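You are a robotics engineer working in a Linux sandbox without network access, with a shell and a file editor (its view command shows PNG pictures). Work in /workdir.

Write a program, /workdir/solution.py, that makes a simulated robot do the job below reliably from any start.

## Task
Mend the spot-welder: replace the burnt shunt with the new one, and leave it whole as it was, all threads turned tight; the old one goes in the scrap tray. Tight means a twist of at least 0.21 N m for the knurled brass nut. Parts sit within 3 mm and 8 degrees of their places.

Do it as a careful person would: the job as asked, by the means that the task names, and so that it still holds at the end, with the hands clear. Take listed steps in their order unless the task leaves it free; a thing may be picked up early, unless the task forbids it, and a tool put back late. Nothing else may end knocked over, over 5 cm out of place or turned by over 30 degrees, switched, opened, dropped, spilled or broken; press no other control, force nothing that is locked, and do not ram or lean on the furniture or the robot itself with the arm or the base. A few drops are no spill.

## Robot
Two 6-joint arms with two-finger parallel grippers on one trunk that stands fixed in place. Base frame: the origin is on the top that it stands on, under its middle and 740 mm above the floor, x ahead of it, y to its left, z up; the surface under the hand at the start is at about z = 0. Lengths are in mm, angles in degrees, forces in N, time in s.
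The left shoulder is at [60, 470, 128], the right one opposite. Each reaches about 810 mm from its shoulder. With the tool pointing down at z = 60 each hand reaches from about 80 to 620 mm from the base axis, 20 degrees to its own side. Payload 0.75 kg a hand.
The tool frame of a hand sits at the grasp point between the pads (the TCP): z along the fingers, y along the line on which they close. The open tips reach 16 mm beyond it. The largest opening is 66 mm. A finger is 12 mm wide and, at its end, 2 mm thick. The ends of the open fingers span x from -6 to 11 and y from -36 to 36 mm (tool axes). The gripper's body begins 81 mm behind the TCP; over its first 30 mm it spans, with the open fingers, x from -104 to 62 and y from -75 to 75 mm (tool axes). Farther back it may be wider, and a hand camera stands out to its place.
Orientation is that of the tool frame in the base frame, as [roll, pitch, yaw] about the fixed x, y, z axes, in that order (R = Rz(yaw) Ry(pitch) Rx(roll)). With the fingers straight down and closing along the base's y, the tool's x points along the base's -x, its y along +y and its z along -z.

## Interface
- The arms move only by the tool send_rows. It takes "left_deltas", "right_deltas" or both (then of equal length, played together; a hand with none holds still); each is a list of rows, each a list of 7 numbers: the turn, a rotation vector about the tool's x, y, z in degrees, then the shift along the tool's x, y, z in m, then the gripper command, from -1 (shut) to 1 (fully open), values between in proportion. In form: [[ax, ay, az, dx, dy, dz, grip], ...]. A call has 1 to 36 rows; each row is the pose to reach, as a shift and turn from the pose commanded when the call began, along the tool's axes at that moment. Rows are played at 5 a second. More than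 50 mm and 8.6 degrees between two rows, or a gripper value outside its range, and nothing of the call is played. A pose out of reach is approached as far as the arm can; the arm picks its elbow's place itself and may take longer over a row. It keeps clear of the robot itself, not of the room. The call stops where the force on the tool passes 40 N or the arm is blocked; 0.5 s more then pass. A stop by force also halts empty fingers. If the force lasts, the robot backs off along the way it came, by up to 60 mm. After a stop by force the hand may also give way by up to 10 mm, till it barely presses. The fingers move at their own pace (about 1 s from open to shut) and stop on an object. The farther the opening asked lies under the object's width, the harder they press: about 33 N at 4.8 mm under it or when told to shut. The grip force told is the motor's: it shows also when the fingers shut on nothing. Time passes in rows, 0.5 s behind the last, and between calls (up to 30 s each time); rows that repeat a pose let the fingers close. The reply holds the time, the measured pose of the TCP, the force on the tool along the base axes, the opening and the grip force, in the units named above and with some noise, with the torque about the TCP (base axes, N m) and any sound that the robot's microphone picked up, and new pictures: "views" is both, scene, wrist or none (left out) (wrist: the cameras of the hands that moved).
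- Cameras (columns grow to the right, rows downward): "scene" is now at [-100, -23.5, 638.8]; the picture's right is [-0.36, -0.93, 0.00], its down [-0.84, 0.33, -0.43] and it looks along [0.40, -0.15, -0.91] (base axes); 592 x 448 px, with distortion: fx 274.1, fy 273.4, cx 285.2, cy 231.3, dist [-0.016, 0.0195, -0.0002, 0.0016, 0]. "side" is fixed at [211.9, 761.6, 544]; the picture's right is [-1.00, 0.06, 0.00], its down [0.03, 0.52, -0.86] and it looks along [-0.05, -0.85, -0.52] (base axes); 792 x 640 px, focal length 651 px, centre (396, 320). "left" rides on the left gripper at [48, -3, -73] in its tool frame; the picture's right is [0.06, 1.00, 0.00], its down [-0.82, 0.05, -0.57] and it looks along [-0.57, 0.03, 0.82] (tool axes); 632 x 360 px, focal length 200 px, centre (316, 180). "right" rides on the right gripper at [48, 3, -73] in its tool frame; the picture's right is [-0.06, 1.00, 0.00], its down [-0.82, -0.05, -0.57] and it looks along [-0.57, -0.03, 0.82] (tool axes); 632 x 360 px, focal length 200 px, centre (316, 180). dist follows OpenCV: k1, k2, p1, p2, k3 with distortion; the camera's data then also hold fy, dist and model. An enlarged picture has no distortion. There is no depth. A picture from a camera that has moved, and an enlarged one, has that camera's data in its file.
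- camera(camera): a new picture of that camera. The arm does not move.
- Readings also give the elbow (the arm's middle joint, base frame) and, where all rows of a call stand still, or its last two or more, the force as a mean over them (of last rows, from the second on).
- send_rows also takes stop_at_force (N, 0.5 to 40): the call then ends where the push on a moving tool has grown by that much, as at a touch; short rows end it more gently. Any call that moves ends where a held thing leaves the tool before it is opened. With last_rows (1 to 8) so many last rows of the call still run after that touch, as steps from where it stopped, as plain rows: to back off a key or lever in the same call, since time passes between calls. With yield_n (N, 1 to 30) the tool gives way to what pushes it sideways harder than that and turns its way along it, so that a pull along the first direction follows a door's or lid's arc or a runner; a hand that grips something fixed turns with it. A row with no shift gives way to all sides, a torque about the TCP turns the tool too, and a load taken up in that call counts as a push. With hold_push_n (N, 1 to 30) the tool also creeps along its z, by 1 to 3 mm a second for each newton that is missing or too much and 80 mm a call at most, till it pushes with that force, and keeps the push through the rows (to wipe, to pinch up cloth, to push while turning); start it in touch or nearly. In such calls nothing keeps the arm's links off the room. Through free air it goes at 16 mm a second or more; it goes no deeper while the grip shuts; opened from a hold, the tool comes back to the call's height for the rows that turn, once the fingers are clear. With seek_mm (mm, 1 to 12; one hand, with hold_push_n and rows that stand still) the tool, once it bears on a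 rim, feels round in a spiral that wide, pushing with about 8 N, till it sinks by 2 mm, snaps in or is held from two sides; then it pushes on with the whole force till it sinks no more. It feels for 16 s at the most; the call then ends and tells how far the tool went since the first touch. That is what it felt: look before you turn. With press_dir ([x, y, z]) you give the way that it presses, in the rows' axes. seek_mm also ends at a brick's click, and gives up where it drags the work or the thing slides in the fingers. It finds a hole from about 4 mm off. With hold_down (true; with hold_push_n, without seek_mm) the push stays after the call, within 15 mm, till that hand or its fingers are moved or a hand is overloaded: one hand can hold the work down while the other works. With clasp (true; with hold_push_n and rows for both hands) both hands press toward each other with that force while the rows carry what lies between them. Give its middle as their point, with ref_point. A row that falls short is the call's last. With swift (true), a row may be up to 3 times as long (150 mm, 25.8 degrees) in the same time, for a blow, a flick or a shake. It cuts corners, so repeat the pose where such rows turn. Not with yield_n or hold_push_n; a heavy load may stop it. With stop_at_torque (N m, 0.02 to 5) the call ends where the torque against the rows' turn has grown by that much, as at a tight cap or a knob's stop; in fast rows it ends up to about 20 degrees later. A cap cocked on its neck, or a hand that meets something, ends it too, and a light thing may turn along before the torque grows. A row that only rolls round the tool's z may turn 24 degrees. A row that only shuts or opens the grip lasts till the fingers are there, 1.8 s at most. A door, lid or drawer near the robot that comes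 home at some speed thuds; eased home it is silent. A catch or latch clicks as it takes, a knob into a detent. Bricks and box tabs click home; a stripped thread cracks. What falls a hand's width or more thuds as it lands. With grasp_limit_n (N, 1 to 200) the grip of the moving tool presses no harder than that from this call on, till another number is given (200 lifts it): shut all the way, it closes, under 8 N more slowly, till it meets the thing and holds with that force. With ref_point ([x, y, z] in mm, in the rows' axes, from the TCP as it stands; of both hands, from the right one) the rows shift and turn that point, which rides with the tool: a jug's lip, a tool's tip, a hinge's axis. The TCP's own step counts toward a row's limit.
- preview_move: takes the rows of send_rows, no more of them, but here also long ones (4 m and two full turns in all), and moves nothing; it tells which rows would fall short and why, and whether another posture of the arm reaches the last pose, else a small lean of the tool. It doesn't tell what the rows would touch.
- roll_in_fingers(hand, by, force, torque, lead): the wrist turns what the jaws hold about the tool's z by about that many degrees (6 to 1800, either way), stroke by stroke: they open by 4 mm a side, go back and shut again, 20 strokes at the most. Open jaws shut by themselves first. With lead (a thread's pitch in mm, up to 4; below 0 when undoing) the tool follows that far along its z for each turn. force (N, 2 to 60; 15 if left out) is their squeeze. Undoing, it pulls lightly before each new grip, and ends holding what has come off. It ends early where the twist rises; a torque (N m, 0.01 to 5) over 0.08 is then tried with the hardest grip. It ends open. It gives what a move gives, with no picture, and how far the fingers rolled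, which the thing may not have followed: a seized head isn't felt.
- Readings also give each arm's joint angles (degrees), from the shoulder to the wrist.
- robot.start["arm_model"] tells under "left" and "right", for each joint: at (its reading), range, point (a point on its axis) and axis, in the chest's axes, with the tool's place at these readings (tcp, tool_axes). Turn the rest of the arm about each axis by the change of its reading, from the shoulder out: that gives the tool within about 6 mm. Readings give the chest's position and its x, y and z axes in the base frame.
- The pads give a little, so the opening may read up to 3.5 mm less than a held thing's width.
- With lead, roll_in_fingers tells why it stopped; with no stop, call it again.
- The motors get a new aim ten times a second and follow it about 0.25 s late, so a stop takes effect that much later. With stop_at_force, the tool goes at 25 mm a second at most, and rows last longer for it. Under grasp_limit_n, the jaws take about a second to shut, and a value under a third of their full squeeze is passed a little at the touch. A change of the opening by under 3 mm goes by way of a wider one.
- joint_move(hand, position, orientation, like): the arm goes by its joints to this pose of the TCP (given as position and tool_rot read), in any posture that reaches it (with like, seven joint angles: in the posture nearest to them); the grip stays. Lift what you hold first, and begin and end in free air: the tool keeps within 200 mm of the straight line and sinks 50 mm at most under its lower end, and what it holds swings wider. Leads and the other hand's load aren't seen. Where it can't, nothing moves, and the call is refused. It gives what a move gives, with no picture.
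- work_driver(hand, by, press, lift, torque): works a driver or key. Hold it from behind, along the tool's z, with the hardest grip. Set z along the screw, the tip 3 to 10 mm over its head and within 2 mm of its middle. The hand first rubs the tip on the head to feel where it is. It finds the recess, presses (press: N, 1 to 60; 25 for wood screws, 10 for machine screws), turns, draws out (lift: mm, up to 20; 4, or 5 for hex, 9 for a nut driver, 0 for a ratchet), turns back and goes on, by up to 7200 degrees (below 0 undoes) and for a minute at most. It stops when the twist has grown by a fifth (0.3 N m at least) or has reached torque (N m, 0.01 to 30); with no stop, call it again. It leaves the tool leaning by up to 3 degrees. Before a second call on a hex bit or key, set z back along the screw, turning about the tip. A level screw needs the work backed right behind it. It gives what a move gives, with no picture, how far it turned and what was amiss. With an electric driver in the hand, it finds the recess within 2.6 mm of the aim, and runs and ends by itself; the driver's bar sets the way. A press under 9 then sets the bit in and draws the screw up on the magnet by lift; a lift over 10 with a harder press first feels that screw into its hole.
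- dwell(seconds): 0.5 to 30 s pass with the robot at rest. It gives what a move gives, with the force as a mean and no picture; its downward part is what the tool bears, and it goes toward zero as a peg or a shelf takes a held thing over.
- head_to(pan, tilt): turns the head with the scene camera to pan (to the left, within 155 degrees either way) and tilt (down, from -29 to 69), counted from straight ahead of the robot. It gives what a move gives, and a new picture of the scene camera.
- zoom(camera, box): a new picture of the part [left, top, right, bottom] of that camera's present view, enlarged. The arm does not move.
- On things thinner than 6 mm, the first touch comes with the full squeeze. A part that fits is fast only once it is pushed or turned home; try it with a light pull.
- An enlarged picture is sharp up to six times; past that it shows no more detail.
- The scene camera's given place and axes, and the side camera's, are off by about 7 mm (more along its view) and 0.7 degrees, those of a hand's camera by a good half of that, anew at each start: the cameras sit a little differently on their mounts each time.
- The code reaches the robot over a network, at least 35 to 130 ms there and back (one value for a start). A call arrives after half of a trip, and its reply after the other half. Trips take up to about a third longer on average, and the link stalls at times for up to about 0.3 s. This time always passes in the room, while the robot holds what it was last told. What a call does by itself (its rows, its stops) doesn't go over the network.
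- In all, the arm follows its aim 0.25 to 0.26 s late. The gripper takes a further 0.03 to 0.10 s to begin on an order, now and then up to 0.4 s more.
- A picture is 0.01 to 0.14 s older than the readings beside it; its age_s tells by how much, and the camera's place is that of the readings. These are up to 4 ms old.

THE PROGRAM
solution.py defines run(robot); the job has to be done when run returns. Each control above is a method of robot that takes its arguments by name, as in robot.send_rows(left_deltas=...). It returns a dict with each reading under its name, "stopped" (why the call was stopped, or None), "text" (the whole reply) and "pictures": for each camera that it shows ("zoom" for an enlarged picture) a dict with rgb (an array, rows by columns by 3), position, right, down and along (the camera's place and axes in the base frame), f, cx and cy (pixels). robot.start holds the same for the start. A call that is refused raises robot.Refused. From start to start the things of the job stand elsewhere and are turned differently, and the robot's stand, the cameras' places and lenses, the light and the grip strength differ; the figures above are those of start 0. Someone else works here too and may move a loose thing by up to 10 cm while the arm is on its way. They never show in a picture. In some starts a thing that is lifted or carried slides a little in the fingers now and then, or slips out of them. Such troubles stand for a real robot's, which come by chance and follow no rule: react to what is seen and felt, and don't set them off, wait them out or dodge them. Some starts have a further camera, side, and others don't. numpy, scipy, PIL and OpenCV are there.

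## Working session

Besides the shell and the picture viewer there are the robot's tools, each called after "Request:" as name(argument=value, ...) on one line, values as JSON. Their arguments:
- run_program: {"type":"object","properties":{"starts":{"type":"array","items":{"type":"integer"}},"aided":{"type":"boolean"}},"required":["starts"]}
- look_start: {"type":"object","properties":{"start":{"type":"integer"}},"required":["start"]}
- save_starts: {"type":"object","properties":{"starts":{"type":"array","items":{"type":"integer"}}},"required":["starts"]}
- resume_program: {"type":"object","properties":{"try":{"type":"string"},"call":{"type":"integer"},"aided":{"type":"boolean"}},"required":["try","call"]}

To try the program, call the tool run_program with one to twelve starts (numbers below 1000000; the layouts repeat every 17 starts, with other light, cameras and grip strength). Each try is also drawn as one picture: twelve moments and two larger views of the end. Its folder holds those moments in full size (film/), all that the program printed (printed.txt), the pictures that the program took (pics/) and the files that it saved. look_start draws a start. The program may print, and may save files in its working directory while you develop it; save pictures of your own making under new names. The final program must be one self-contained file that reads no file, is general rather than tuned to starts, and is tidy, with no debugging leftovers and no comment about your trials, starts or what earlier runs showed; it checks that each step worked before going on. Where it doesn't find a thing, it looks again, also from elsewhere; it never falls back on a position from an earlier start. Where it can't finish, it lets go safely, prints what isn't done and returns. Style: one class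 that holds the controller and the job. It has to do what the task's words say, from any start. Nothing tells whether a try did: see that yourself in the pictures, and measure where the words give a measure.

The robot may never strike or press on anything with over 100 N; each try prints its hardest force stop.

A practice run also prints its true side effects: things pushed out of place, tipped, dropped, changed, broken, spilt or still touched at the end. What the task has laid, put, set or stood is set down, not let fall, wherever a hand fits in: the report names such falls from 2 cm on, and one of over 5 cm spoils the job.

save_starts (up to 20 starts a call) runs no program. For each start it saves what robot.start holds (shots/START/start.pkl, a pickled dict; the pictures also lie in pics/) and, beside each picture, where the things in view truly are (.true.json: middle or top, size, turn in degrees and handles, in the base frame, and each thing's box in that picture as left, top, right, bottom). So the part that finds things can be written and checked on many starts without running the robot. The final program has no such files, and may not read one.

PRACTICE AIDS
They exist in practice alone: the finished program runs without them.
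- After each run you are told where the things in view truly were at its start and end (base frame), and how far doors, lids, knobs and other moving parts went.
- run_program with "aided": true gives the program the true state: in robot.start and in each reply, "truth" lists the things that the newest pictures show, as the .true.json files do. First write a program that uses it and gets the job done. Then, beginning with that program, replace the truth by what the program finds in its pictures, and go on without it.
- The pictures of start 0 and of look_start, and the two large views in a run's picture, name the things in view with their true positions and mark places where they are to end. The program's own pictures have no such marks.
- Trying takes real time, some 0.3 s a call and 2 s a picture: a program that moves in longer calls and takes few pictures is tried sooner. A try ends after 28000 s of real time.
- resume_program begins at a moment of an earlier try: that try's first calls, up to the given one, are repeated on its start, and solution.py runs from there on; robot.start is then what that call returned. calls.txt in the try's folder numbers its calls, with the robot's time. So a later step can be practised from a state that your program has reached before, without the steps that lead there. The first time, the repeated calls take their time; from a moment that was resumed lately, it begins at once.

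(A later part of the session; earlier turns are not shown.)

```bash
cd /workdir && cat src/c_vision.py src/d_arm.py
```

```text
# ---------------------------------------------------------------- fitting outlines to pictures

def project(picture, points):
    """Pixels of points that are given in the camera's frame."""
    return picture.centre + picture.focal * points[..., :2] / np.maximum(points[..., 2:], 3.0)


def sample(image, pixels):
    pixels = pixels.astype(np.float32)
    return cv2.remap(image, pixels[..., 0], pixels[..., 1], cv2.INTER_LINEAR, borderMode=cv2.BORDER_REPLICATE)


def tones(colours):
    """How much colours have of each look."""
    red, green, blue = np.moveaxis(colours, -1, 0)
    warm = (red - blue) / (red + blue + 30)
    copper = 2.5 * (red - green - 0.5 * np.maximum(green - blue, 0)) / (red + green + 30)
    light = 0.7 * np.log(red + green + blue + 30)
    return np.stack([warm, copper, light, -warm, -light, (red - green) / (red + green + 30)], -1)


def contrast(inner, outer, looks):
    """How well the colours on the two sides of edges suit their looks."""
    change = tones(inner) - tones(outer)
    change = np.concatenate([change, norm(change[..., :3], axis=-1, keepdims=True)], -1)
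    return np.take_along_axis(change, np.broadcast_to(looks, change.shape[:-1])[..., None], -1)[..., 0]


def in_view(picture, points):
    pixels = project(picture, points)
    size = np.array(picture.clear.shape[::-1])
    index = np.clip(pixels, 0, size - 1).astype(int)
    inside = (points[..., 2] > 20) & (pixels > 3).all(-1) & (pixels < size - 4).all(-1)
    return inside & (picture.clear[index[..., 1], index[..., 0]] > 0)


def seen_edges(picture, pose, outline, blockers=()):
    """The outline's rows that no blocker (pose, low corner, high corner) hides."""
    eye = picture.pose[:3, 3]
    rows = outline(apply(inv(pose), eye))
    for place, low, high in blockers:
        rows = rows[~behind(apply(inv(place) @ pose, rows[:, :3]), apply(inv(place), eye), low, high)]
    return rows


def search(picture, poses, outline, shifts, blur, blockers=()):
    """Tries each pose with each shift. Gives the pose whose outline has most contrast, and that contrast."""
    smooth = cv2.GaussianBlur(picture.image, (0, 0), blur / 2)
    moves = shifts @ picture.pose[:3, :3]
    best, best_score = poses[0], -1.0
    for pose in poses:
        rows = seen_edges(picture, pose, outline, blockers)
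        rows = rows[::1 + len(rows) // 200]
        if not len(rows):
            continue
        local = inv(picture.pose) @ pose
        points = apply(local, rows[:, :3]) + moves[:, None]
        pixels, across = project(picture, points), blur * unit((rows[:, 3:6] @ local[:3, :3].T)[:, :2])
        values = contrast(sample(smooth, pixels - across), sample(smooth, pixels + across), rows[:, 6].astype(int))
        shown = in_view(picture, points)
        scores = (np.tanh(np.maximum(values, -0.1) / 0.45) * shown).sum(1) / (0.75 * shown.sum(1) + 0.25 * len(rows))
        if scores.max() > best_score:
            best, best_score = frame(shifts[scores.argmax()]) @ pose, scores.max()
    return best, best_score


def edges_near(picture, pixels, normals, looks, reach):
    """For each pixel, the distances along its normal to the edges that suit its look."""
    steps = np.arange(-reach - 3, reach + 3.01, 0.5)
    lines = pixels[:, None] + steps[:, None] * normals[:, None]
    sideways = normals[:, None, ::-1] * (-1, 1)
    colours = np.mean([sample(picture.image, lines + k * sideways) for k in range(-2, 3)], 0)
    colours = cv2.GaussianBlur(colours, (7, 1), 1.0)
    slope = 2 * norm(np.gradient(colours, axis=1), axis=2)
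    before, here, after = slope[:, 5:-7], slope[:, 6:-6], slope[:, 7:-5]
    good = (here >= before) & (here > after) & (here > 4)
    good &= contrast(colours[:, 2:-10], colours[:, 10:-2], looks[:, None]) > 0.13
    good &= here > 0.3 * (here * good).max(1, keepdims=True)
    return np.where(good, steps[6:-6] + 0.25 * (before - after) / np.minimum(before - 2 * here + after, -1e-6), 1e3)


def fit(pictures, pose, outline, doubt, reaches, blockers=(), prior=None):
    """Moves a pose till its outline lies on the pictures' edges.

    doubt tells how far the turn and the shift may be from the prior. The result holds the pose,
    the share and the count of the edge points that were found, and the pose's covariance.
    """
    prior = pose if prior is None else prior
    stiffness = np.diag(1 / np.square(doubt, dtype=float))
    result = SimpleNamespace(pose=pose, share=0.0, count=0, spread=inv(stiffness))
    for reach in reaches:
        views = []
        for picture in pictures:
            rows, local = seen_edges(picture, pose, outline, blockers), inv(picture.pose) @ pose
            rows = rows[in_view(picture, apply(local, rows[:, :3]))]
            if len(rows):
                pixels = project(picture, apply(local, rows[:, :3]))
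                normals = unit((rows[:, 3:6] @ local[:3, :3].T)[:, :2])
                found = edges_near(picture, pixels, normals, rows[:, 6].astype(int), reach)
                views.append((picture, rows[:, :3], normals, found + (pixels * normals).sum(1)[:, None]))
        if not views:
            return result
        for step in range(5):
            errors, slopes = [], []
            for picture, points, normals, found in views:
                local = apply(inv(picture.pose) @ pose, points)
                gaps = found - (project(picture, local) * normals).sum(1)[:, None]
                errors.append(np.take_along_axis(gaps, abs(gaps).argmin(1)[:, None], 1)[:, 0])
                pull = np.c_[normals, -(normals * local[:, :2]).sum(1) / local[:, 2]] * picture.focal / local[:, 2:]
                pull = pull @ picture.pose[:3, :3].T
                slopes.append(np.c_[np.radians(np.cross(points @ pose[:3, :3].T, pull)), pull])
            errors, slopes = np.concatenate(errors), np.vstack(slopes)
            scale = max(0.9, reach / 2 * 0.7 ** step)
            weights = 0.5 / (scale * (1 + (errors / scale) ** 2)) ** 2
            spread = inv(slopes.T @ (slopes * weights[:, None]) + stiffness)
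            pose = nudge(pose, spread @ (slopes.T @ (weights * errors) - stiffness @ offset(pose, prior)))
        hits = abs(errors) < 1.3
        result = SimpleNamespace(pose=pose, share=hits.mean(), count=hits.sum(), spread=spread)
    return result


class WelderRepair:
    """The controller of the two arms and the job that they do."""

    def __init__(self, robot):
        self.robot = robot
        self.state = dict(robot.start)
        self.left, self.right = self.make_arm("left", 1), self.make_arm("right", -1)
        self.welder = None
        self.scene_pose = None
        self.lenses = dict(robot.start["pictures"])
        self.parts = []

    def call(self, control, **arguments):
        reply = getattr(self.robot, control)(**arguments)
        if control != "zoom":
            self.state.update(reply)
        return reply

    # ------------------------------------------------------------ the arms' model

    def make_arm(self, name, side):
        model, chest = self.state["arm_model"][name], np.array(self.state["chest position"])
        arm = SimpleNamespace(
            name=name, side=side, opening=66.0, load=None, sightings=[], weights=None,
            zero=np.array(model["at"])[JOINTS], limits=np.array(model["range"])[JOINTS],
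            points=np.array(model["point"])[JOINTS] + chest, axes=unit(np.array(model["axis"])[JOINTS]),
            home=frame(model["tcp"] + chest, Rotation.from_matrix(np.transpose(model["tool_axes"])).as_matrix()))
        arm.command, arm.slack = self.joints(arm), SLACK.copy()
        arm.doubt = np.array([np.diag([0.5, 0.2 * slack]) ** 2 for slack in SLACK])
        arm.mount = inv(self.reading(arm)) @ self.told_pose(self.state["pictures"][name])
        return arm

    def reading(self, arm):
        angles = self.state[arm.name + "_tool_rot"]
        return frame(self.state[arm.name + "_position"], Rotation.from_euler("xyz", angles, degrees=True).as_matrix())

    def width(self, arm):
        return self.state[arm.name + "_gripper_width"]

    def joints(self, arm):
        """The joint angles, refined by the tool's pose, which is read more finely."""
        return self.inverse(arm, self.reading(arm), np.array(self.state[arm.name + "_joint angles"])[JOINTS])

    @staticmethod
    def forward(arm, joints):
        """The pose that is read at these joint angles, and its Jacobian."""
        pose, axes, points = np.eye(4), [], []
        for axis, point, angle in zip(arm.axes, arm.points, joints - arm.zero):
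            axes.append(pose[:3, :3] @ axis)
            points.append(apply(pose, point))
            rotation = turn(axis * angle)
            pose = pose @ frame(point - rotation @ point, rotation)
        pose = pose @ arm.home
        return pose, np.c_[axes, np.radians(np.cross(axes, pose[:3, 3] - points))].T

    def inverse(self, arm, goal, joints):
        for _ in range(40):
            pose, jacobian = self.forward(arm, joints)
            step = np.linalg.solve(jacobian.T @ jacobian + 1e-3 * np.eye(6), jacobian.T @ offset(goal, pose))
            joints = joints + step * min(1.0, 20 / max(abs(step).max(), 1e-9))
            if abs(step).max() < 1e-3:
                break
        return joints

    def posture(self, arm, joints):
        """A posture with the ways in which joint offsets, sag and the arm's footing can displace the tool."""
        pose, jacobian = self.forward(arm, joints)
        lever = pose[:3, 3] - arm.points[0]
        footing = np.eye(6)
        footing[3:, :3] = np.radians(np.cross(np.eye(3), lever)).T
        sag = jacobian * jacobian[5] * (0, 0.08, 0.1, 0.4, 0.4, 0)
        causes = np.c_[jacobian * (1.5, 1, 1, 2, 1.5, 2), footing * (0.5, 0.5, 0.5, 10, 10, 3), sag]
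        heavy = arm.load if arm.load is not None and arm.load.shape is SHUNT else None
        return SimpleNamespace(joints=joints, pose=pose, causes=causes, heavy=heavy, age=len(arm.sightings))

    @staticmethod
    def kinship(a, b):
        """The covariance of the tool's displacements in two postures."""
        near = np.exp(-0.5 * norm((a.joints - b.joints) / (25, 25, 25, 25, 25, 80)) ** 2)
        shared = near + 0.003 * min(a.age, b.age) + 2.0 * (a.heavy is not None and a.heavy is b.heavy)
        return a.causes @ b.causes.T + shared * np.diag(np.square([0.25, 0.25, 0.15, 1.0, 1.0, 1.2]))

    def learn(self, arm, pose, spread):
        """Takes in a sighting of the tool's true pose (Gaussian process regression over the postures)."""
        sighting = self.posture(arm, self.joints(arm))
        sighting.error = offset(pose, sighting.pose)
        sighting.row = [self.kinship(sighting, other) for other in arm.sightings + [sighting]]
        sighting.row[-1] += spread + np.diag(np.square([0.08] * 3 + [0.1] * 3))
        arm.sightings.append(sighting)
        count = len(arm.sightings)
        blocks = [[arm.sightings[i].row[j] if j <= i else arm.sightings[j].row[i].T for j in range(count)]
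                  for i in range(count)]
        arm.weights = np.linalg.solve(np.block(blocks), np.concatenate([each.error for each in arm.sightings]))

    def displacement(self, arm, joints):
        if not arm.sightings:
            return np.zeros(6)
        here = self.posture(arm, joints)
        return np.hstack([self.kinship(here, other) for other in arm.sightings]) @ arm.weights

    def tool(self, arm):
        """Where the tool truly is."""
        return nudge(self.reading(arm), self.displacement(arm, self.joints(arm)))

    def solve(self, arm, goal):
        """The joint angles, elbow up, at which the tool truly is at the goal; None if there are none."""
        way = goal[:3, 3] - WRIST * goal[:3, 2] - arm.points[1]
        if norm(way) > 598:
            return None
        waist = -arm.side * np.degrees(np.arctan2(way[1], way[0]))
        joints = np.array([waist, 10.0, 90.0, 0.0, 80.0, 0.0])
        pose, jacobian = self.forward(arm, joints)
        joints[5] = offset(goal, pose)[:3] @ jacobian[:3, 5]
        joints = self.inverse(arm, goal, joints)
        for _ in range(2):
            joints[5] = (joints[5] + 180) % 360 - 180
            aim = nudge(goal, -self.displacement(arm, joints))
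            joints = self.inverse(arm, aim, joints)
        within = (joints > arm.limits[:, 0] + 2).all() and (joints < arm.limits[:, 1] - 2).all()
        return joints if within and norm(offset(aim, self.forward(arm, joints)[0])) < 0.1 else None

    def learn_slack(self, arm, sense, moved):
        """Updates each joint's command and slack from how far it trails (a Kalman filter for each)."""
        lag = arm.command - self.joints(arm)
        for joint in np.flatnonzero(sense):
            surprise = lag[joint] - sense[joint] * arm.slack[joint]
            if moved[joint] * sense[joint] < 0.1:
                if surprise * sense[joint] < 0.05:
                    continue
                surprise += 0.05 * sense[joint]
            effect, doubt = np.array([1, sense[joint]]), arm.doubt[joint]
            gain = doubt @ effect / (effect @ doubt @ effect + JITTER[joint] ** 2)
            arm.command[joint] -= gain[0] * surprise
            arm.slack[joint] += gain[1] * surprise
            arm.doubt[joint] = doubt - np.outer(gain, effect @ doubt)
        arm.slack = np.clip(arm.slack, 0.4 * SLACK, 1.7 * SLACK)

    # ------------------------------------------------------------ moving

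    def play(self, arm, commands, **options):
        """Sends joint commands as rows. Tells whether they were played to the end."""
        grip = float(np.clip(arm.opening / 33 - 1, -1, 1))
        travel = min(norm((commands[-1] - arm.command) * (1, 1, 1, 1, 1, 0.03)), 40)
        arm.doubt[:, 0, 0] += 0.02 ** 2 + (0.008 * travel) ** 2
        arm.doubt[:, 1, 1] += (0.002 * travel * SLACK) ** 2
        for first in range(0, len(commands), 36):
            origin, batch = inv(self.forward(arm, arm.command)[0]), commands[first:first + 36]
            steps = [origin @ self.forward(arm, joints)[0] for joints in batch]
            rows = [[*rotvec(step).tolist(), *(step[:3, 3] / 1000).tolist(), grip] for step in steps]
            if self.call("send_rows", **{arm.name + "_deltas": rows}, **options)["stopped"]:
                arm.command = self.joints(arm)
                arm.doubt[:, 0, 0] += 0.2 ** 2
                return False
            arm.command = batch[-1].copy()
        return True

    def reach(self, arm, goal):
        joints = self.solve(arm, goal)
        if joints is None:
            raise RuntimeError(f"the {arm.name} hand cannot reach {np.round(goal[:3, 3])}")
        return joints

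    def miss(self, arm, goal):
        """What the tool lacks of the goal, reckoned at the underside of its load or at its fingertips."""
        point = frame(arm.load.in_hand[:3, 3] if arm.load else (0, 0, TIP))
        return offset(goal @ point, self.tool(arm) @ point)

    def spare_joints(self, arm, goal):
        """Joint angles for the goal that leave a joint at rest where moving it would do more harm than good."""
        before = self.joints(arm)
        step, (pose, jacobian) = self.reach(arm, goal) - before, self.forward(arm, before)
        jacobian[3:] += np.radians(np.cross(jacobian[:3].T, 20 * pose[:3, 2])).T
        yaw = 0.25 if arm.load and arm.load.shape is SHUNT else 1.0
        harm = jacobian / np.array([0.6, 0.6, yaw, 0.3, 0.3, 1.0])[:, None]
        reversing = (arm.command - before) * np.sign(step) < 0.3 * arm.slack
        scatter = (norm(harm, axis=0) * JITTER * np.where(reversing, 1.4, 1.0)) ** 2
        choices = []
        for moving in np.array(list(itertools.product((False, True), repeat=6)))[1:]:
            trial = np.zeros(6)
            trial[moving] = np.linalg.lstsq(harm[:, moving], harm @ step, rcond=None)[0]
            choices.append((norm(harm @ (trial - step)) ** 2 + scatter[moving].sum(), before + trial))
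        return min(choices, key=lambda choice: choice[0])[1]

    def glide(self, arm, goal, pace=10.0, touching=False):
        """Goes straight to the goal, each joint's command leading by what its friction holds back."""
        start, before = self.reading(arm), self.joints(arm)
        way = offset(self.forward(arm, self.spare_joints(arm, goal))[0], start)
        count = 2 + int(1.6 * max(norm(way[3:]) / pace, norm(way[:3]) / 5))
        joints, placed, sense, commands = before, before, np.zeros(6), []
        resting = np.clip(arm.command - before, -0.4 * arm.slack, 0.4 * arm.slack)
        for share in np.sin(np.pi / 2 * np.arange(1, count + 1) / count):
            joints = self.inverse(arm, nudge(start, way * share), joints)
            moving = (abs(joints - placed) > 0.04) | ((joints - placed) * sense > 0)
            sense, placed = np.where(moving, np.sign(joints - placed), sense), np.where(moving, joints, placed)
            commands.append(placed + np.where(sense, sense * arm.slack, resting))
        if not self.play(arm, commands):
            return False
        if not touching:
            self.learn_slack(arm, sense, self.joints(arm) - before)
        return True

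    def settle(self, arm, goal, sideways=0.7, upright=1.2):
        """Glides to the goal and corrects till the tool is within the bounds. Tells whether it got there."""
        for _ in range(9):
            miss = self.miss(arm, goal)
            if norm(miss[3:5]) < sideways and abs(miss[5]) < upright and norm(miss[:3]) < max(1.0, sideways / 2):
                return True
            if not self.glide(arm, goal):
                return False
        return False

    def swing(self, arm, goal):
        """Travels through free air to a goal at about the same height, easing in and out."""
        before, after = self.joints(arm), self.reach(arm, goal)
        start, end = self.forward(arm, before)[0], self.forward(arm, after)[0]
        path = [self.forward(arm, before + share * (after - before))[0] for share in np.linspace(0, 1, 9)]
        steps = np.array([offset(b, a) for a, b in zip(path, path[1:])])
        count = 2 + int(8 * max(norm(steps[:, 3:], axis=1).max() / 20, norm(steps[:, :3], axis=1).max() / 4.8))
        commands = []
        for share in (1 - np.cos(np.pi * np.arange(1, count + 1) / count)) / 2:
            joints = before + share * (after - before)
            pose = self.forward(arm, joints)[0]
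            pose[2, 3] = max(pose[2, 3], start[2, 3] + share * (end[2, 3] - start[2, 3]))
            commands.append(self.inverse(arm, pose, joints))
        if not self.play(arm, commands):
            raise RuntimeError(f"the {arm.name} arm was stopped on its way: {self.state['stopped']}")

    def urge(self, arm, rise, roll=0.0, pace=20.0, **options):
        """Raises the command and rolls it clockwise about the tool's axis, whether the hand can follow or not."""
        start = arm.command
        end = self.inverse(arm, raised(self.forward(arm, start)[0], rise), start)
        end[5] -= arm.side * roll
        count = int(np.ceil(max(abs(roll) / pace, abs(rise) / 4, 1)))
        return self.play(arm, [start + (end - start) * (k + 1) / count for k in range(count)], **options)

    def stir(self, arm, radius):
        """Swings the wrist's command round a spiral, so that a load that bears on a stud finds its way onto it."""
        swell = np.r_[np.linspace(0.2, 1, 32), np.linspace(0.75, 0, 4)] * np.degrees(radius / WRIST)
        circling = swell * np.exp(0.75j * np.arange(36))
        self.play(arm, [arm.command + (0, 0, 0, each.real, each.imag, 0) for each in circling])

    def relax(self, arm):
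        """Takes back whatever the command presses with."""
        joints = self.joints(arm)
        self.play(arm, [joints + np.clip(arm.command - joints, -0.3 * arm.slack, 0.3 * arm.slack)])

    def set_grip(self, arm, opening):
        self.relax(arm)
        arm.opening = min(opening, 66.0)
        self.play(arm, [arm.command] * 3)
```

```bash
cd /workdir && cat src/e_see.py src/f_hand.py dev/harness.py dev/exp5.py
```

```text
    # ------------------------------------------------------------ seeing

    @staticmethod
    def told_pose(data):
        axes = np.c_[data["right"], data["down"], data["along"]]
        return frame(data["position"], Rotation.from_matrix(axes).as_matrix())

    def picture(self, arm=None, target=None, span=0.0):
        """A picture from a hand's camera or, with no arm, from the head's; enlarged to span mm round a target."""
        name = arm.name if arm else "scene"
        lens = self.lenses[name]
        pose = self.tool(arm) @ arm.mount if arm else self.scene_pose
        size = np.array(lens["rgb"].shape[1::-1], float)
        middle, half = size / 2, size / 2
        if target is not None:
            x, y, depth = apply(inv(pose), target)
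            half = half * np.clip(span * lens["f"] / max(depth, 1.0) / size[1], 1 / 8, 1)
            middle = np.clip((lens["cx"], lens["cy"]) + lens["f"] * np.array([x, y]) / max(depth, 1.0), half, size - half)
        data = self.call("zoom", camera=name, box=np.r_[middle - half, middle + half].tolist())["pictures"]["zoom"]
        picture = SimpleNamespace(image=np.asarray(data["rgb"], np.float32), pose=pose, focal=data["f"],
                                  centre=np.array([data["cx"], data["cy"]]) - 0.5,
                                  clear=np.ones(data["rgb"].shape[:2], np.uint8))
        if arm:
            self.mask_fingers(arm, picture)
        return picture

    def mask_fingers(self, arm, picture):
        lower = [(-3, -0.7, 17), (9, -0.7, 17), (-3, 3, 17), (9, 3, 17), (-17, 2.5, -22), (23, 2.5, -22),
                 (-11, 21, -22), (17, 21, -22)]
        upper = lower[4:] + [(x, y, z) for x in (-28, 34) for y in (4, 30) for z in (-42, -65)]
        for side, piece in itertools.product((-1, 1), (lower, upper)):
            points = (np.array(piece) + (0, self.width(arm) / 2, 0)) * (1, side, 1)
            pixels = project(picture, apply(inv(arm.mount), points))
            cv2.fillConvexPoly(picture.clear, cv2.convexHull(pixels.astype(np.int32)), 0)

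    def calibrate_mount(self, arm):
        """Finds where the hand's camera sits from how it sees the fingers."""
        tool = self.tool(arm)
        picture = self.picture(arm, apply(tool, (0, 0, 8)), 62)
        picture.clear[:] = 1
        picture.pose = np.eye(4)

        def outline(eye):
            return fingers_outline(self.width(arm), eye)

        guess, _ = search(picture, [inv(arm.mount)], outline, grid((10, 1), (10, 1), (27, 3)), 5)
        guess, _ = search(picture, [guess], outline, grid((1.5, 0.3), (1.5, 0.3), (4, 1)), 2)
        found = fit([picture], guess, outline, [0.35] * 3 + [5] * 3, (5, 3, 2))
        if found.share > 0.6:
            arm.mount = inv(found.pose)
        return found.share > 0.6

    def blockers(self, but=None):
        """Boxes round the parts whose places are known."""
        boxes = []
        for part in self.parts:
            if part is not but and part.pose is not None:
                pose = self.tool(part.holder) @ part.in_hand if part.holder else part.pose
                if part.shape is SHUNT:
                    boxes += [(pose, (-16, -83, 0), (16, 83, 5.5)), (pose, (-16, -26, 0), (16, 26, 51))]
                else:
                    reach = part.shape.half[0]
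                    boxes.append((pose, (-reach, -reach, 0.5), (reach, reach, part.shape.height - 0.5)))
        return boxes

    def sight(self, arm, *details):
        """Measures the tool's true pose from how its camera sees the welder. Tells whether that worked."""
        pictures = [self.picture(arm)] + [self.picture(arm, point, 110) for point in details]
        camera, blockers = pictures[0].pose, self.blockers()
        starts, doubt, reaches = [self.welder], [0.3] * 3 + [0.5] * 3, (7, 5, 3)
        if len(arm.sightings) < 2:
            swings = [nudge(camera, np.r_[0, 0, yaw, 0, 0, 0]) @ inv(camera) @ self.welder for yaw in range(-8, 9, 2)]
            starts.append(search(pictures[0], swings, welder_outline, grid((44, 4), (44, 4), (10, 10)), 5)[0])
            doubt, reaches = [4] * 3 + [20] * 3, (20, 14, 10) + reaches
        found = max((fit(pictures[:1], start, welder_outline, doubt, reaches, blockers) for start in starts),
                    key=lambda each: each.count)
        found = fit(pictures, found.pose, welder_outline, [4] * 3 + [20] * 3, (4, 3, 3), blockers)
        if found.share < 0.55 or found.count < 60:
            return False
        tool = self.welder @ inv(found.pose) @ camera @ inv(arm.mount)
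        carry = np.eye(6)
        carry[3:, :3] = np.radians(np.cross(np.eye(3), tool[:3, 3] - self.welder[:3, 3])).T
        self.learn(arm, tool, 2 * carry @ found.spread @ carry.T)
        return True

    def turn_head(self, pan, tilt_down):
        self.lenses["scene"] = self.call("head_to", pan=pan, tilt=tilt_down)["pictures"]["scene"]
        self.scene_pose = self.told_pose(self.lenses["scene"])

    def find_welder(self):
        """Finds the welder on the bench, and by it the true pose of the head's camera."""
        for pan, tilt_down in ((0, 62), (20, 55), (-20, 55)):
            self.turn_head(pan, tilt_down)
            whole = self.picture()
            starts = [level(turn((0, 0, pan)) @ (260, 0, 0), pan + yaw) for yaw in range(-24, 25, 4)]
            guess, _ = search(whole, starts, welder_outline, grid((170, 8), (220, 8), (0, 1)), 3)
            found = fit([whole], guess, welder_outline, [1, 1, 3, 15, 15, 12], (6, 4, 3))
            close = [self.picture(None, apply(found.pose, (40, y, 40)), 240) for y in (-125, 110)]
            found = fit(close, found.pose, welder_outline, [1, 1, 3, 15, 15, 12], (8, 5, 3, 3))
            if found.share > 0.5:
                middle = apply(found.pose, (0, 0, 0))
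                self.welder = level((middle[0], middle[1], 0), heading(found.pose))
                self.scene_pose = self.welder @ inv(found.pose) @ self.scene_pose
                return
        raise RuntimeError("the welder is not to be seen")

    def look_at(self, arm, part, within):
        """Looks for a thing that lies flat within so many mm of its last place. Tells whether it is there."""
        shape, outline = part.shape, outline_of(part.shape)
        middle, is_round = apply(part.pose, (0, 0, shape.height / 2)), shape.half[0] == shape.half[1]
        picture = self.picture(arm, middle, 2 * (within + shape.half[1] + 12))
        step = max(0.8, 3 * norm(middle - picture.pose[:3, 3]) / picture.focal)
        yaws = [0] if is_round else grid((min(4 + within / 2, 12), 2.5))[:, 0]
        blockers = self.blockers(but=part)
        guess, _ = search(picture, [part.pose @ level((0, 0, 0), yaw) for yaw in yaws], outline,
                          grid((within, step), (within, step), (0, 1)), 4, blockers)
        doubt = [0.5, 0.5, 0.01 if is_round else 3, 4, 4, 1.0 if is_round else 2.0]
        found = fit([picture], guess, outline, doubt, (8, 5, 3, 3), blockers)
        if found.share < 0.5 or found.count < 40:
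            return False
        part.pose = level(found.pose[:3, 3], heading(found.pose)) if is_round else found.pose
        return True

    def check_hold(self, arm):
        """Measures how the load sits in the fingers. Tells whether it is still there."""
        part, tool = arm.load, self.tool(arm)
        part.pose = tool @ part.in_hand
        if self.width(arm) < 8:
            arm.load = part.holder = None
            return False
        shape, outline = part.shape, outline_of(part.shape)
        picture = self.picture(arm, apply(part.pose, (0, 0, 8)), 110 if shape is SHUNT else 50)
        kept = fit([picture], part.pose, outline, [0.7] * 3 + [0.5] * 3, (12, 8, 5, 3))
        pivots = [tool @ frame((0, 0, 10), turn((0, angle, 0))) @ frame((0, 0, -10)) @ part.in_hand
                  for angle in range(-20, 21, 5)]
        guess, _ = search(picture, pivots, outline, grid((8, 0.5), (1, 0.5), (8, 1)) @ tool[:3, :3].T, 4)
        slid = fit([picture], guess, outline, [3] * 3 + [3] * 3, (8, 5, 3, 3), prior=part.pose)
        found = slid if slid.share > kept.share + 0.1 else kept
        if found.share > 0.4:
            part.pose, part.in_hand = found.pose, inv(tool) @ found.pose
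        return True

    # ------------------------------------------------------------ handling

    def travel(self, arm, goal, height=150.0):
        """Rises clear of the welder and goes to a pose above the goal."""
        tool = self.tool(arm)
        if tool[2, 3] < height - 8:
            self.glide(arm, raised(tool, height - tool[2, 3]))
        self.swing(arm, raised(goal, max(0.0, height - goal[2, 3])))

    def held(self, arm):
        """Where the load is."""
        return self.tool(arm) @ arm.load.in_hand

    @staticmethod
    def holding(arm, pose):
        """Where the tool has to be for its load to have this pose."""
        in_hand = arm.load.in_hand
        if arm.load.shape is not SHUNT:
            in_hand = downward(in_hand[:3, 3])
        return pose @ inv(in_hand)

    def close_on(self, arm, part, width):
        """Shuts the fingers on a part. Tells whether they hold something that wide."""
        self.set_grip(arm, 0)
        if not -5 < self.width(arm) - width < 2.5:
            self.set_grip(arm, width + 12)
            return False
        arm.load, part.holder, part.in_hand = part, arm, inv(self.tool(arm)) @ part.pose
        return True

    def let_go(self, arm):
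        arm.load.pose, arm.load.holder = self.held(arm), None
        arm.load = None
        self.set_grip(arm, self.width(arm) + 12)

    def set_down(self, arm, place):
        """Carries the load to a place and lets go when it rests there."""
        self.travel(arm, self.holding(arm, place))
        self.glide(arm, self.holding(arm, raised(place, 40)))
        self.sight(arm)
        if not self.check_hold(arm):
            return False
        self.settle(arm, self.holding(arm, raised(place, 9)), 2.0, 3.0)
        for _ in range(8):
            height = self.held(arm)[2, 3] - place[2, 3]
            self.glide(arm, self.holding(arm, raised(place, height - 4)), pace=2)
            if self.held(arm)[2, 3] - place[2, 3] > height - 1.2 and height < 6:
                break
        self.let_go(arm)
        return True

    def slip_on(self, arm, seat):
        """Puts the load over the end of its stud or studs. Tells whether it went on."""
        rim = raised(seat, STUD_TOP - seat[2, 3])
        self.travel(arm, self.holding(arm, rim))
        self.sight(arm, seat[:3, 3])
        for shift in ((0, 0), (0, 0), (1.2, 0), (-1.2, 0), (0, 1.2), (0, -1.2), (2.4, 0), (-2.4, 0)):
            self.settle(arm, self.holding(arm, raised(rim, 9)), 1.0, 2.0)
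            self.sight(arm, seat[:3, 3])
            if not self.check_hold(arm):
                return False
            aim = frame((*shift, 0)) @ rim
            self.settle(arm, self.holding(arm, raised(aim, 3)), 0.45, 1.5)
            self.glide(arm, self.holding(arm, raised(aim, -5)), pace=2)
            if self.held(arm)[2, 3] < STUD_TOP - 2.5:
                return True
        return False

    def slide(self, arm, seat, height):
        """Moves the load along its stud to a height above the seat, in steps that keep it from jamming."""
        for _ in range(12):
            now = self.held(arm)[2, 3] - seat[2, 3]
            if abs(height - now) < 1.5:
                return True
            self.glide(arm, self.holding(arm, raised(seat, now + np.clip(height - now, -7, 7))), pace=2.5)
        return False

    def regrip(self, arm, nut, sense):
        """Winds the open hand back for a full stroke (sense 1: clockwise) and grips the nut."""
        self.urge(arm, 0, arm.side * arm.command[5] - sense * STROKE / 2)
        nut.pose = level(nut.pose[:3, 3], heading(self.tool(arm)) + 180)
        self.settle(arm, nut.pose @ downward((0, 0, NUT.grip)), 0.9, 1.5)
        return self.close_on(arm, nut, 2 * NUT.half[0])



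# ======================= dev harness
import pickle, time, builtins
np.set_printoptions(precision=2, suppress=True, linewidth=220)
_LOG = open('out.txt', 'w')
_CTX = SimpleNamespace(n=0, k=0, fits=[], save=True)
def say(*a):
    builtins.print(' '.join(' '.join(str(x).split()) for x in (f'[{_CTX.n}]',) + a), file=_LOG, flush=True)
_fit = fit
def fit(pictures, pose, outline, doubt, reaches, blockers=(), prior=None):
    import sys
    r = _fit(pictures, pose, outline, doubt, reaches, blockers, prior)
    f = sys._getframe(1); who = f.f_code.co_name
    if who.startswith('<'): who = f.f_back.f_code.co_name
    _CTX.k += 1
    say('   fit', _CTX.k, who, 'share %.2f' % r.share, r.count, 'moved', offset(r.pose, pose if prior is None else prior), 'sd', np.sqrt(np.diag(r.spread)))
    for i, p in enumerate(pictures):
        im = np.ascontiguousarray(p.image[..., ::-1].astype(np.uint8))
        rows = seen_edges(p, r.pose, outline, blockers); Q = apply(inv(p.pose) @ r.pose, rows[:, :3])
        for a in project(p, Q[in_view(p, Q)]): cv2.circle(im, tuple((a * 16).astype(int)), 14, (0, 255, 0), -1, cv2.LINE_AA, 4)
        cv2.imwrite('fit%03d_%d_n%d_%s.jpg' % (_CTX.k, i, _CTX.n, who), im)
    return r
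class Dev(WelderRepair):
    truth = None
    def call(self, control, **k):
        r = super().call(control, **k); _CTX.n += 1
        if r.get('truth'): self.truth = r['truth']
        if control not in ('zoom', 'head_to', 'camera'):
            h = k.get('hand') or ('left' if 'left_deltas' in k else 'right'); s = self.state
            import sys
            f = sys._getframe(1); names = []
            while f and len(names) < 3: names.append(f.f_code.co_name); f = f.f_back
            T = self.tool(getattr(self, h)); T = T if self.welder is None else inv(self.welder) @ T
            known = ('time_s', 'left_', 'right_', 'chest', 'head pan', 'stops so far', 'left joints', 'right joints')
            extra = [l for l in r['text'].split('\n') if not l.startswith(known)]
            say(h[0].upper(), '<'.join(n for n in names if n != 'play'), {a: b for a, b in k.items() if 'deltas' not in a and a != 'hand'} or '', 't', s['time_s'], T[:3, 3].round(1), 'z', np.degrees(T[:2, 2]).round(1), 'F', s[h + '_ft_force'], 'Tz', s[h + '_torque'][2], 'w', s[h + '_gripper_width'], s[h + '_finger_force'], 'q6', s[h + '_joint angles'][6], r['stopped'] or '', *extra)
        return r
    def picture(self, arm=None, target=None, span=0.0):
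        p = super().picture(arm, target, span)
        d = dict(vars(p)); d['image'] = cv2.imencode('.png', p.image.astype(np.uint8))[1]; d['clear'] = np.packbits(p.clear)
        d.update(n=_CTX.n, arm=arm.name if arm else None, welder=self.welder, mount=arm.mount if arm else None, width=self.width(arm) if arm else None, truth=self.truth, target=target, blockers=self.blockers(),
                 parts=[(q.name, None if q.pose is None else (self.tool(q.holder) @ q.in_hand if q.holder else q.pose), bool(q.holder)) for q in self.parts])
        with open('pics.pkl', 'ab') as f: pickle.dump(d, f)
        return p
    def snap(self, name, target, span, arm=None, side=True):
        p = self.picture(arm, target, span); ims = [p.image[..., ::-1].astype(np.uint8)]
        if side and 'side' in self.lenses:
            l = self.lenses['side']; x, y, d = apply(inv(self.told_pose(l)), target); u = np.array([l['cx'], l['cy']]) + l['f'] * np.array([x, y]) / d
            hh = np.array([1.24, 1]) * span * l['f'] / d / 2
            try: ims.append(self.call('zoom', camera='side', box=np.r_[u - hh, u + hh].tolist())['pictures']['zoom']['rgb'][..., ::-1])
            except self.robot.Refused: pass
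        cv2.imwrite('snap%03d_%s.jpg' % (_CTX.n, name), np.hstack([cv2.resize(i, (i.shape[1] * 360 // i.shape[0], 360), interpolation=cv2.INTER_AREA) for i in ims]))
        self.tell()
    def tell(self):
        for o in self.truth or []:
            if 'centre' in o and any(w in o['name'] for w in ('nut', 'collar', 'shunt')):
                key = (o['name'], *o['centre'], o['yaw'], o['tilt'])
                if key not in _CTX.fits: _CTX.fits.append(key); say('      truth', o['name'], o['centre'], 'yaw', o['yaw'], 'tilt', o['tilt'], o['foot_top_z'])
def run(robot):
    d = Dev(robot); d.truth = robot.start.get('truth')
    rest = lambda a: d.travel(a, downward((280, a.side * 500, 240)))
    rest(d.left); rest(d.right)
    d.find_welder(); W = d.welder; say('welder', W[:3,3], heading(W))
    T = {o['name']: o for o in d.truth if 'centre' in o}; sh = W[:3, 3] - np.r_[T['burnt shunt']['centre'][:2], 0]; say('shift', sh)
    mk = lambda n, s, y: SimpleNamespace(name=n, shape=s, pose=W @ frame((0, y, s.seat)), seat=W @ frame((0, y, s.seat)), holder=None)
    d.parts = burnt, nutL, nutR, colL, colR, new = [mk('burnt', SHUNT, 0), mk('nutL', NUT, 65), mk('nutR', NUT, -65), mk('colL', COLLAR, 65), mk('colR', COLLAR, -65), mk('new', SHUNT, 0)]
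    new.pose = level(np.r_[T['new shunt']['centre'][:2], 0] + sh, T['new shunt']['yaw'] + 90)
    def onstud(a, p, grasp, w):
        d.travel(a, p.seat @ grasp); d.set_grip(a, w + 13); d.sight(a)
        d.settle(a, raised(p.seat @ grasp, 16), 1.2, 3); d.sight(a)
        d.settle(a, p.seat @ grasp); p.pose = p.seat
        say('close', d.close_on(a, p, w)); d.snap('grip', p.seat[:3, 3] + (0, 0, 10), 60 if p.shape is not SHUNT else 150, a)
        say('slide', d.slide(a, p.seat, STUD_TOP + 10 - p.seat[2, 3])); d.check_hold(a); d.snap('up', d.held(a)[:3, 3], 60 if p.shape is not SHUNT else 150, a)
    def pick(a, p, grasp, w):
        if p.shape is SHUNT and (d.solve(a, p.pose @ grasp) is None or abs(heading(p.pose)) > 90): p.pose = p.pose @ level((0, 0, 0), 180)
        d.travel(a, p.pose @ grasp); d.set_grip(a, w + 15)
        d.glide(a, raised(p.pose @ grasp, 65)); d.sight(a); say('look', d.look_at(a, p, 20))
        d.settle(a, raised(p.pose @ grasp, 18), 1.2, 3); say('look', d.look_at(a, p, 4))
        d.settle(a, p.pose @ grasp); say('close', d.close_on(a, p, w))
        d.glide(a, raised(d.tool(a), 15), 4); d.check_hold(a); d.snap('up', d.held(a)[:3, 3], 60 if p.shape is not SHUNT else 150, a)
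    for a, nut, col in ((d.left, nutL, colL), (d.right, nutR, colR)):
        s = a.side
        d.swing(a, W @ downward((-70, 200 * s, 200))); say(d.calibrate_mount(a), a.mount[:3,3])
        for p, yaw in (((-30, 120 * s, 200), 0), ((0, 65 * s, 165), -35 * s), ((0, 65 * s, 150), 0)):
            d.swing(a, W @ downward(p, yaw)); d.sight(a)
        d.settle(a, W @ downward((0, 65 * s, 122)), 1.5, 3); d.set_grip(a, 41); d.sight(a, nut.seat[:3, 3])
        for k in range(12):
            nut.pose = raised(nut.seat, k * 1.25 * STROKE / 360)
            d.regrip(a, nut, -1)
            d.urge(a, 4, -STROKE); z = d.held(a)[2, 3]
            if k > 3:
                seat = level(nut.seat[:3, 3], heading(d.tool(a)) + 180)
                d.glide(a, raised(d.tool(a), 4), 2)
                say('rise', d.held(a)[2, 3] - z)
                if d.held(a)[2, 3] - z > 2.3: break
                d.urge(a, -4)
            d.let_go(a)
        d.slide(a, seat, 22); d.check_hold(a)
        d.set_down(a, W @ level((-92, 200 * s - 40, 0))); d.glide(a, raised(d.tool(a), 30)); say('look', d.look_at(a, nut, 5), nut.pose[:3, 3]); d.snap('parked', nut.pose[:3, 3], 60, a)
        onstud(a, col, downward((0, 0, COLLAR.grip)), 26.8)
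        d.set_down(a, W @ level((-92, 265 * s - 40, 0))); d.glide(a, raised(d.tool(a), 30)); say('look', d.look_at(a, col, 5), col.pose[:3, 3]); d.snap('parked', col.pose[:3, 3], 60, a)
        if s > 0: rest(a)
    a = d.right
    onstud(a, burnt, frame((0, 0, 46)) @ downward((0, 0, 0), -90, 20) @ frame((0, 0, -8)), 30)
    d.set_down(a, W @ level((40, -355, 4), 90)); rest(a); d.snap('tray', burnt.pose[:3, 3], 250)
    d.snap('all', None, 0, None, side=False)
    for p in (nutL, nutR): d.snap('parked', p.pose[:3, 3], 250, None, side=False)
    a = d.left
    pick(a, new, downward((0, 0, SHUNT.grip)), 50)
    say('slip_on', d.slip_on(a, new.seat)); d.snap('on', new.seat[:3, 3], 150, a)
    say('slide', d.slide(a, new.seat, -1)); d.let_go(a); d.snap('on', new.seat[:3, 3], 150, a)
    for a, nut, col in ((d.left, nutL, colL), (d.right, nutR, colR)):
        pick(a, col, downward((0, 0, COLLAR.grip)), 26.8)
        say('slip_on', d.slip_on(a, col.seat)); d.snap('on', col.seat[:3, 3], 80, a)
        say('slide', d.slide(a, col.seat, -1)); d.let_go(a); d.snap('on', col.seat[:3, 3], 80, a)
        pick(a, nut, downward((0, 0, NUT.grip)), 29.8)
        say('slip_on', d.slip_on(a, nut.seat)); d.snap('on', nut.seat[:3, 3], 80, a)
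        d.urge(a, -3, a.side * a.command[5] + STROKE / 2); d.snap('on', nut.seat[:3, 3], 80, a)
        for k in range(9):
            d.let_go(a); nut.pose = raised(nut.seat, nut.pose[2, 3] - NUT.seat); say('nut z', nut.pose[2, 3])
            d.regrip(a, nut, 1)
            ok = d.urge(a, -3, STROKE, 20 if nut.pose[2, 3] > 82 else 4.5, stop_at_torque=0.25); d.snap('turn', nut.seat[:3, 3], 80, a, side=False)
            if not ok: break
        for k in range(6): d.urge(a, 0, 1)
        d.snap('turn', nut.seat[:3, 3], 80, a, side=False)
        d.let_go(a); rest(a)
    d.snap('end', new.seat[:3, 3], 150)
```

View /workdir/start0/pics/000_scene.png

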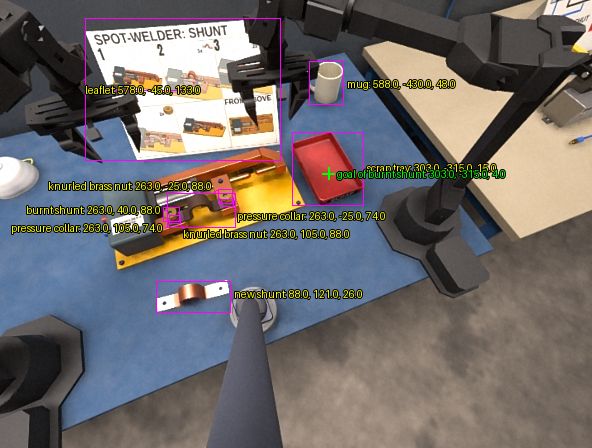

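View /workdir/start0/pics/000_side.png

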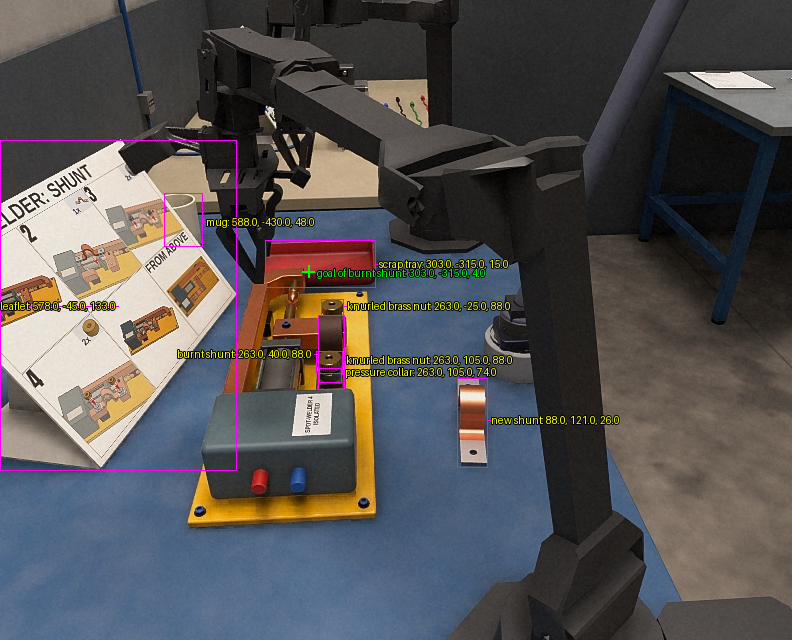

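```bash
cd /workdir && ls runs && ls runs/012_* | head -30 && cat dev/lib.py tmp/lg.sh tmp/mont.py dev/exp7.py && cat shots/0/pics/*scene.true.json | head -c 5000
```

```text
002_start4
003_start7
004_start0
004_start3
004_start4
005_start10
005_start12
005_start5
006_start10
007_start10
008_start4
009_start4
010_start0
011_start0
011_start4
012_start4
013_start0
013_start3
013_start4
014_start0
014_start3
014_start4
calls.txt
film
film.png
fit001_0_n4_find_welder.jpg
fit002_0_n6_find_welder.jpg
fit002_1_n6_find_welder.jpg
fit003_0_n8_calibrate_mount.jpg
fit004_0_n10_sight.jpg
fit005_0_n10_sight.jpg
fit006_0_n10_sight.jpg
fit007_0_n12_sight.jpg
fit008_0_n12_sight.jpg
fit009_0_n12_sight.jpg
fit010_0_n14_sight.jpg
fit011_0_n14_sight.jpg
fit012_0_n20_sight.jpg
fit013_0_n20_sight.jpg
fit013_1_n20_sight.jpg
fit014_0_n82_check_hold.jpg
fit015_0_n82_check_hold.jpg
fit016_0_n86_sight.jpg
fit017_0_n86_sight.jpg
fit018_0_n87_check_hold.jpg
fit019_0_n87_check_hold.jpg
fit020_0_n95_look_at.jpg
fit021_0_n101_sight.jpg
fit022_0_n101_sight.jpg
fit023_0_n105_sight.jpg
fit024_0_n105_sight.jpg
fit025_0_n119_check_hold.jpg
import sys, pickle, glob
exec(''.join(open(f).read() for f in sorted(glob.glob('/workdir/src/[a-y]_*.py'))))
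np.set_printoptions(precision=2, suppress=True, linewidth=200)
def load(run):
    out = {}
    with open(glob.glob(f'/workdir/runs/{run}*')[0] + '/pics.pkl', 'rb') as f:
        while True:
            try: d = pickle.load(f)
            except EOFError: break
            out[d['n']] = d
    return out
def pic(d):
    p = SimpleNamespace(**d); p.image = cv2.imdecode(d['image'], 1).astype(np.float32)
    p.clear = np.unpackbits(d['clear'])[:p.image.shape[0] * p.image.shape[1]].reshape(p.image.shape[:2]); return p
def overlay(p, pose, outline, blockers=(), s=1, im=None, col=(0,255,0)):
    if im is None: im = cv2.resize(p.image[..., ::-1].astype(np.uint8), None, fx=s, fy=s, interpolation=cv2.INTER_CUBIC)
    rows = seen_edges(p, pose, outline, blockers); Q = apply(inv(p.pose) @ pose, rows[:, :3])
    for a in project(p, Q[in_view(p, Q)]): cv2.circle(im, tuple((((a + .5) * s - .5) * 16).astype(int)), 14, col, -1, cv2.LINE_AA, 4)
    return im
def rectify(p, pose, o, u, v, nu, nv, k):
    U, V = np.meshgrid(np.arange(nu * k) / k, np.arange(nv * k) / k)
    P = np.array(o) + U[..., None] * np.array(u) + V[..., None] * np.array(v)
    return sample(p.image, project(p, apply(inv(p.pose) @ pose, P)))
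#!/bin/bash
# lg.sh RUN FROM TO [exclude-regex]
cat /workdir/runs/$1*/out.txt | awk -F'[][]' -v a=$2 -v b=$3 '$2>=a && $2<=b' | grep -v -E "${4:-NOTHING}" | sed -e 's/ sd \[.*//' -e 's/stops so far.*N//' -e 's/  t [0-9.]*//' | cut -c1-${W:-200}
import cv2,sys,numpy as np
def mont(ims,cols,out,scale=1.0,labels=None):
    ims=[cv2.imread(i) if isinstance(i,str) else i for i in ims]
    ims=[cv2.resize(i,None,fx=scale,fy=scale,interpolation=cv2.INTER_AREA if scale<1 else cv2.INTER_CUBIC) for i in ims]
    h=max(i.shape[0] for i in ims);w=max(i.shape[1] for i in ims)
    rows=(len(ims)+cols-1)//cols
    M=np.zeros((rows*h,cols*w,3),np.uint8)
    for k,i in enumerate(ims):
        if i.ndim==2:i=cv2.cvtColor(i,cv2.COLOR_GRAY2BGR)
        r,c=divmod(k,cols);M[r*h:r*h+i.shape[0],c*w:c*w+i.shape[1]]=i
        if labels: 
            cv2.putText(M,str(labels[k]),(c*w+4,r*h+16),0,0.55,(0,0,0),3);cv2.putText(M,str(labels[k]),(c*w+4,r*h+16),0,0.55,(0,255,0),1)
    cv2.imwrite(out,M)
if __name__=='__main__':
    import os
    out,cols,scale=sys.argv[1],int(sys.argv[2]),float(sys.argv[3])
    fs=sys.argv[4:]
    mont(fs,cols,out,scale,['/'.join(f.split('/')[-3:]).replace('/pics','').replace('.png','') for f in fs])
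def run(robot):
    d = Dev(robot); rng = np.random.default_rng(1); out = []
    for a in (d.left, d.right): d.swing(a, downward((280, a.side * 500, 240)))
    for a in (d.left, d.right):
        for k in range(16):
            g = downward((rng.uniform(163, 263), a.side * rng.uniform(0, 150), 145))
            d.swing(a, downward((120, a.side * 250, 170))); d.swing(a, raised(g, 35))
            n = _CTX.n; d.settle(a, raised(g, 10), 1.0, 2.0); n1 = _CTX.n
            d.settle(a, raised(g, 3), 0.5, 1.2); n2 = _CTX.n
            d.glide(a, raised(g, -3), 3, True)
            out.append(np.r_[n1 - n, n2 - n1, d.miss(a, raised(g, -3))])
        print(a.slack)
        d.swing(a, downward((280, a.side * 500, 240)))
    o = np.array(out); print(o.mean(0), o.std(0), o[:, :2].max(0), np.sort(norm(o[:, 5:7], axis=1))[[8, 16, 24, 28, 31]])
{"time_s": 0.0, "things": [{"name": "new shunt", "centre": [88.0, 121.0, 26.0], "size": [164.0, 30.0, 51.0], "yaw": -96.0, "tilt": 0, "foot_top_z": [0.0, 51.0], "box": [156, 281, 230, 312]}, {"name": "pressure collar", "centre": [263.0, 105.0, 74.0], "size": [27.0, 26.0, 11.0], "yaw": -90.0, "tilt": 0, "foot_top_z": [68.0, 79.0], "box": [169, 215, 180, 223]}, {"name": "pressure collar", "centre": [263.0, -25.0, 74.0], "size": [27.0, 26.0, 11.0], "yaw": -90.0, "tilt": 0, "foot_top_z": [68.0, 79.0], "box": [221, 199, 233, 206]}, {"name": "knurled brass nut", "centre": [263.0, 105.0, 88.0], "size": [30.0, 30.0, 17.0], "yaw": -90.0, "tilt": 0, "foot_top_z": [79.0, 96.0], "box": [163, 207, 179, 221]}, {"name": "knurled brass nut", "centre": [263.0, -25.0, 88.0], "size": [30.0, 30.0, 17.0], "yaw": -90.0, "tilt": 0, "foot_top_z": [79.0, 96.0], "box": [218, 189, 232, 203]}, {"name": "burnt shunt", "centre": [263.0, 40.0, 88.0], "size": [164.0, 30.0, 51.0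], "yaw": -90.0, "tilt": 0, "foot_top_z": [62.0, 113.0], "box": [167, 193, 235, 227]}, {"name": "scrap tray", "top": [303.0, -315.0, 4.0], "size": [118.0, 198.0], "yaw": -90.0}, {"name": "scrap tray", "centre": [303.0, -315.0, 15.0], "size": [130.0, 210.0, 30.0], "yaw": -90.0, "tilt": 0, "foot_top_z": [0.0, 30.0], "box": [292, 132, 363, 205]}, {"name": "leaflet", "centre": [578.0, -45.0, 133.0], "size": [420.0, 193.0, 265.0], "yaw": -103.0, "tilt": 0, "foot_top_z": [0.0, 265.0], "box": [85, 18, 280, 160]}, {"name": "mug", "centre": [588.0, -430.0, 48.0], "size": [116.0, 78.0, 95.0], "yaw": 50.0, "tilt": 0, "foot_top_z": [0.0, 95.0], "handles": [[622.0, -389.0, 56.0]], "box": [309, 61, 343, 104]}]}
```

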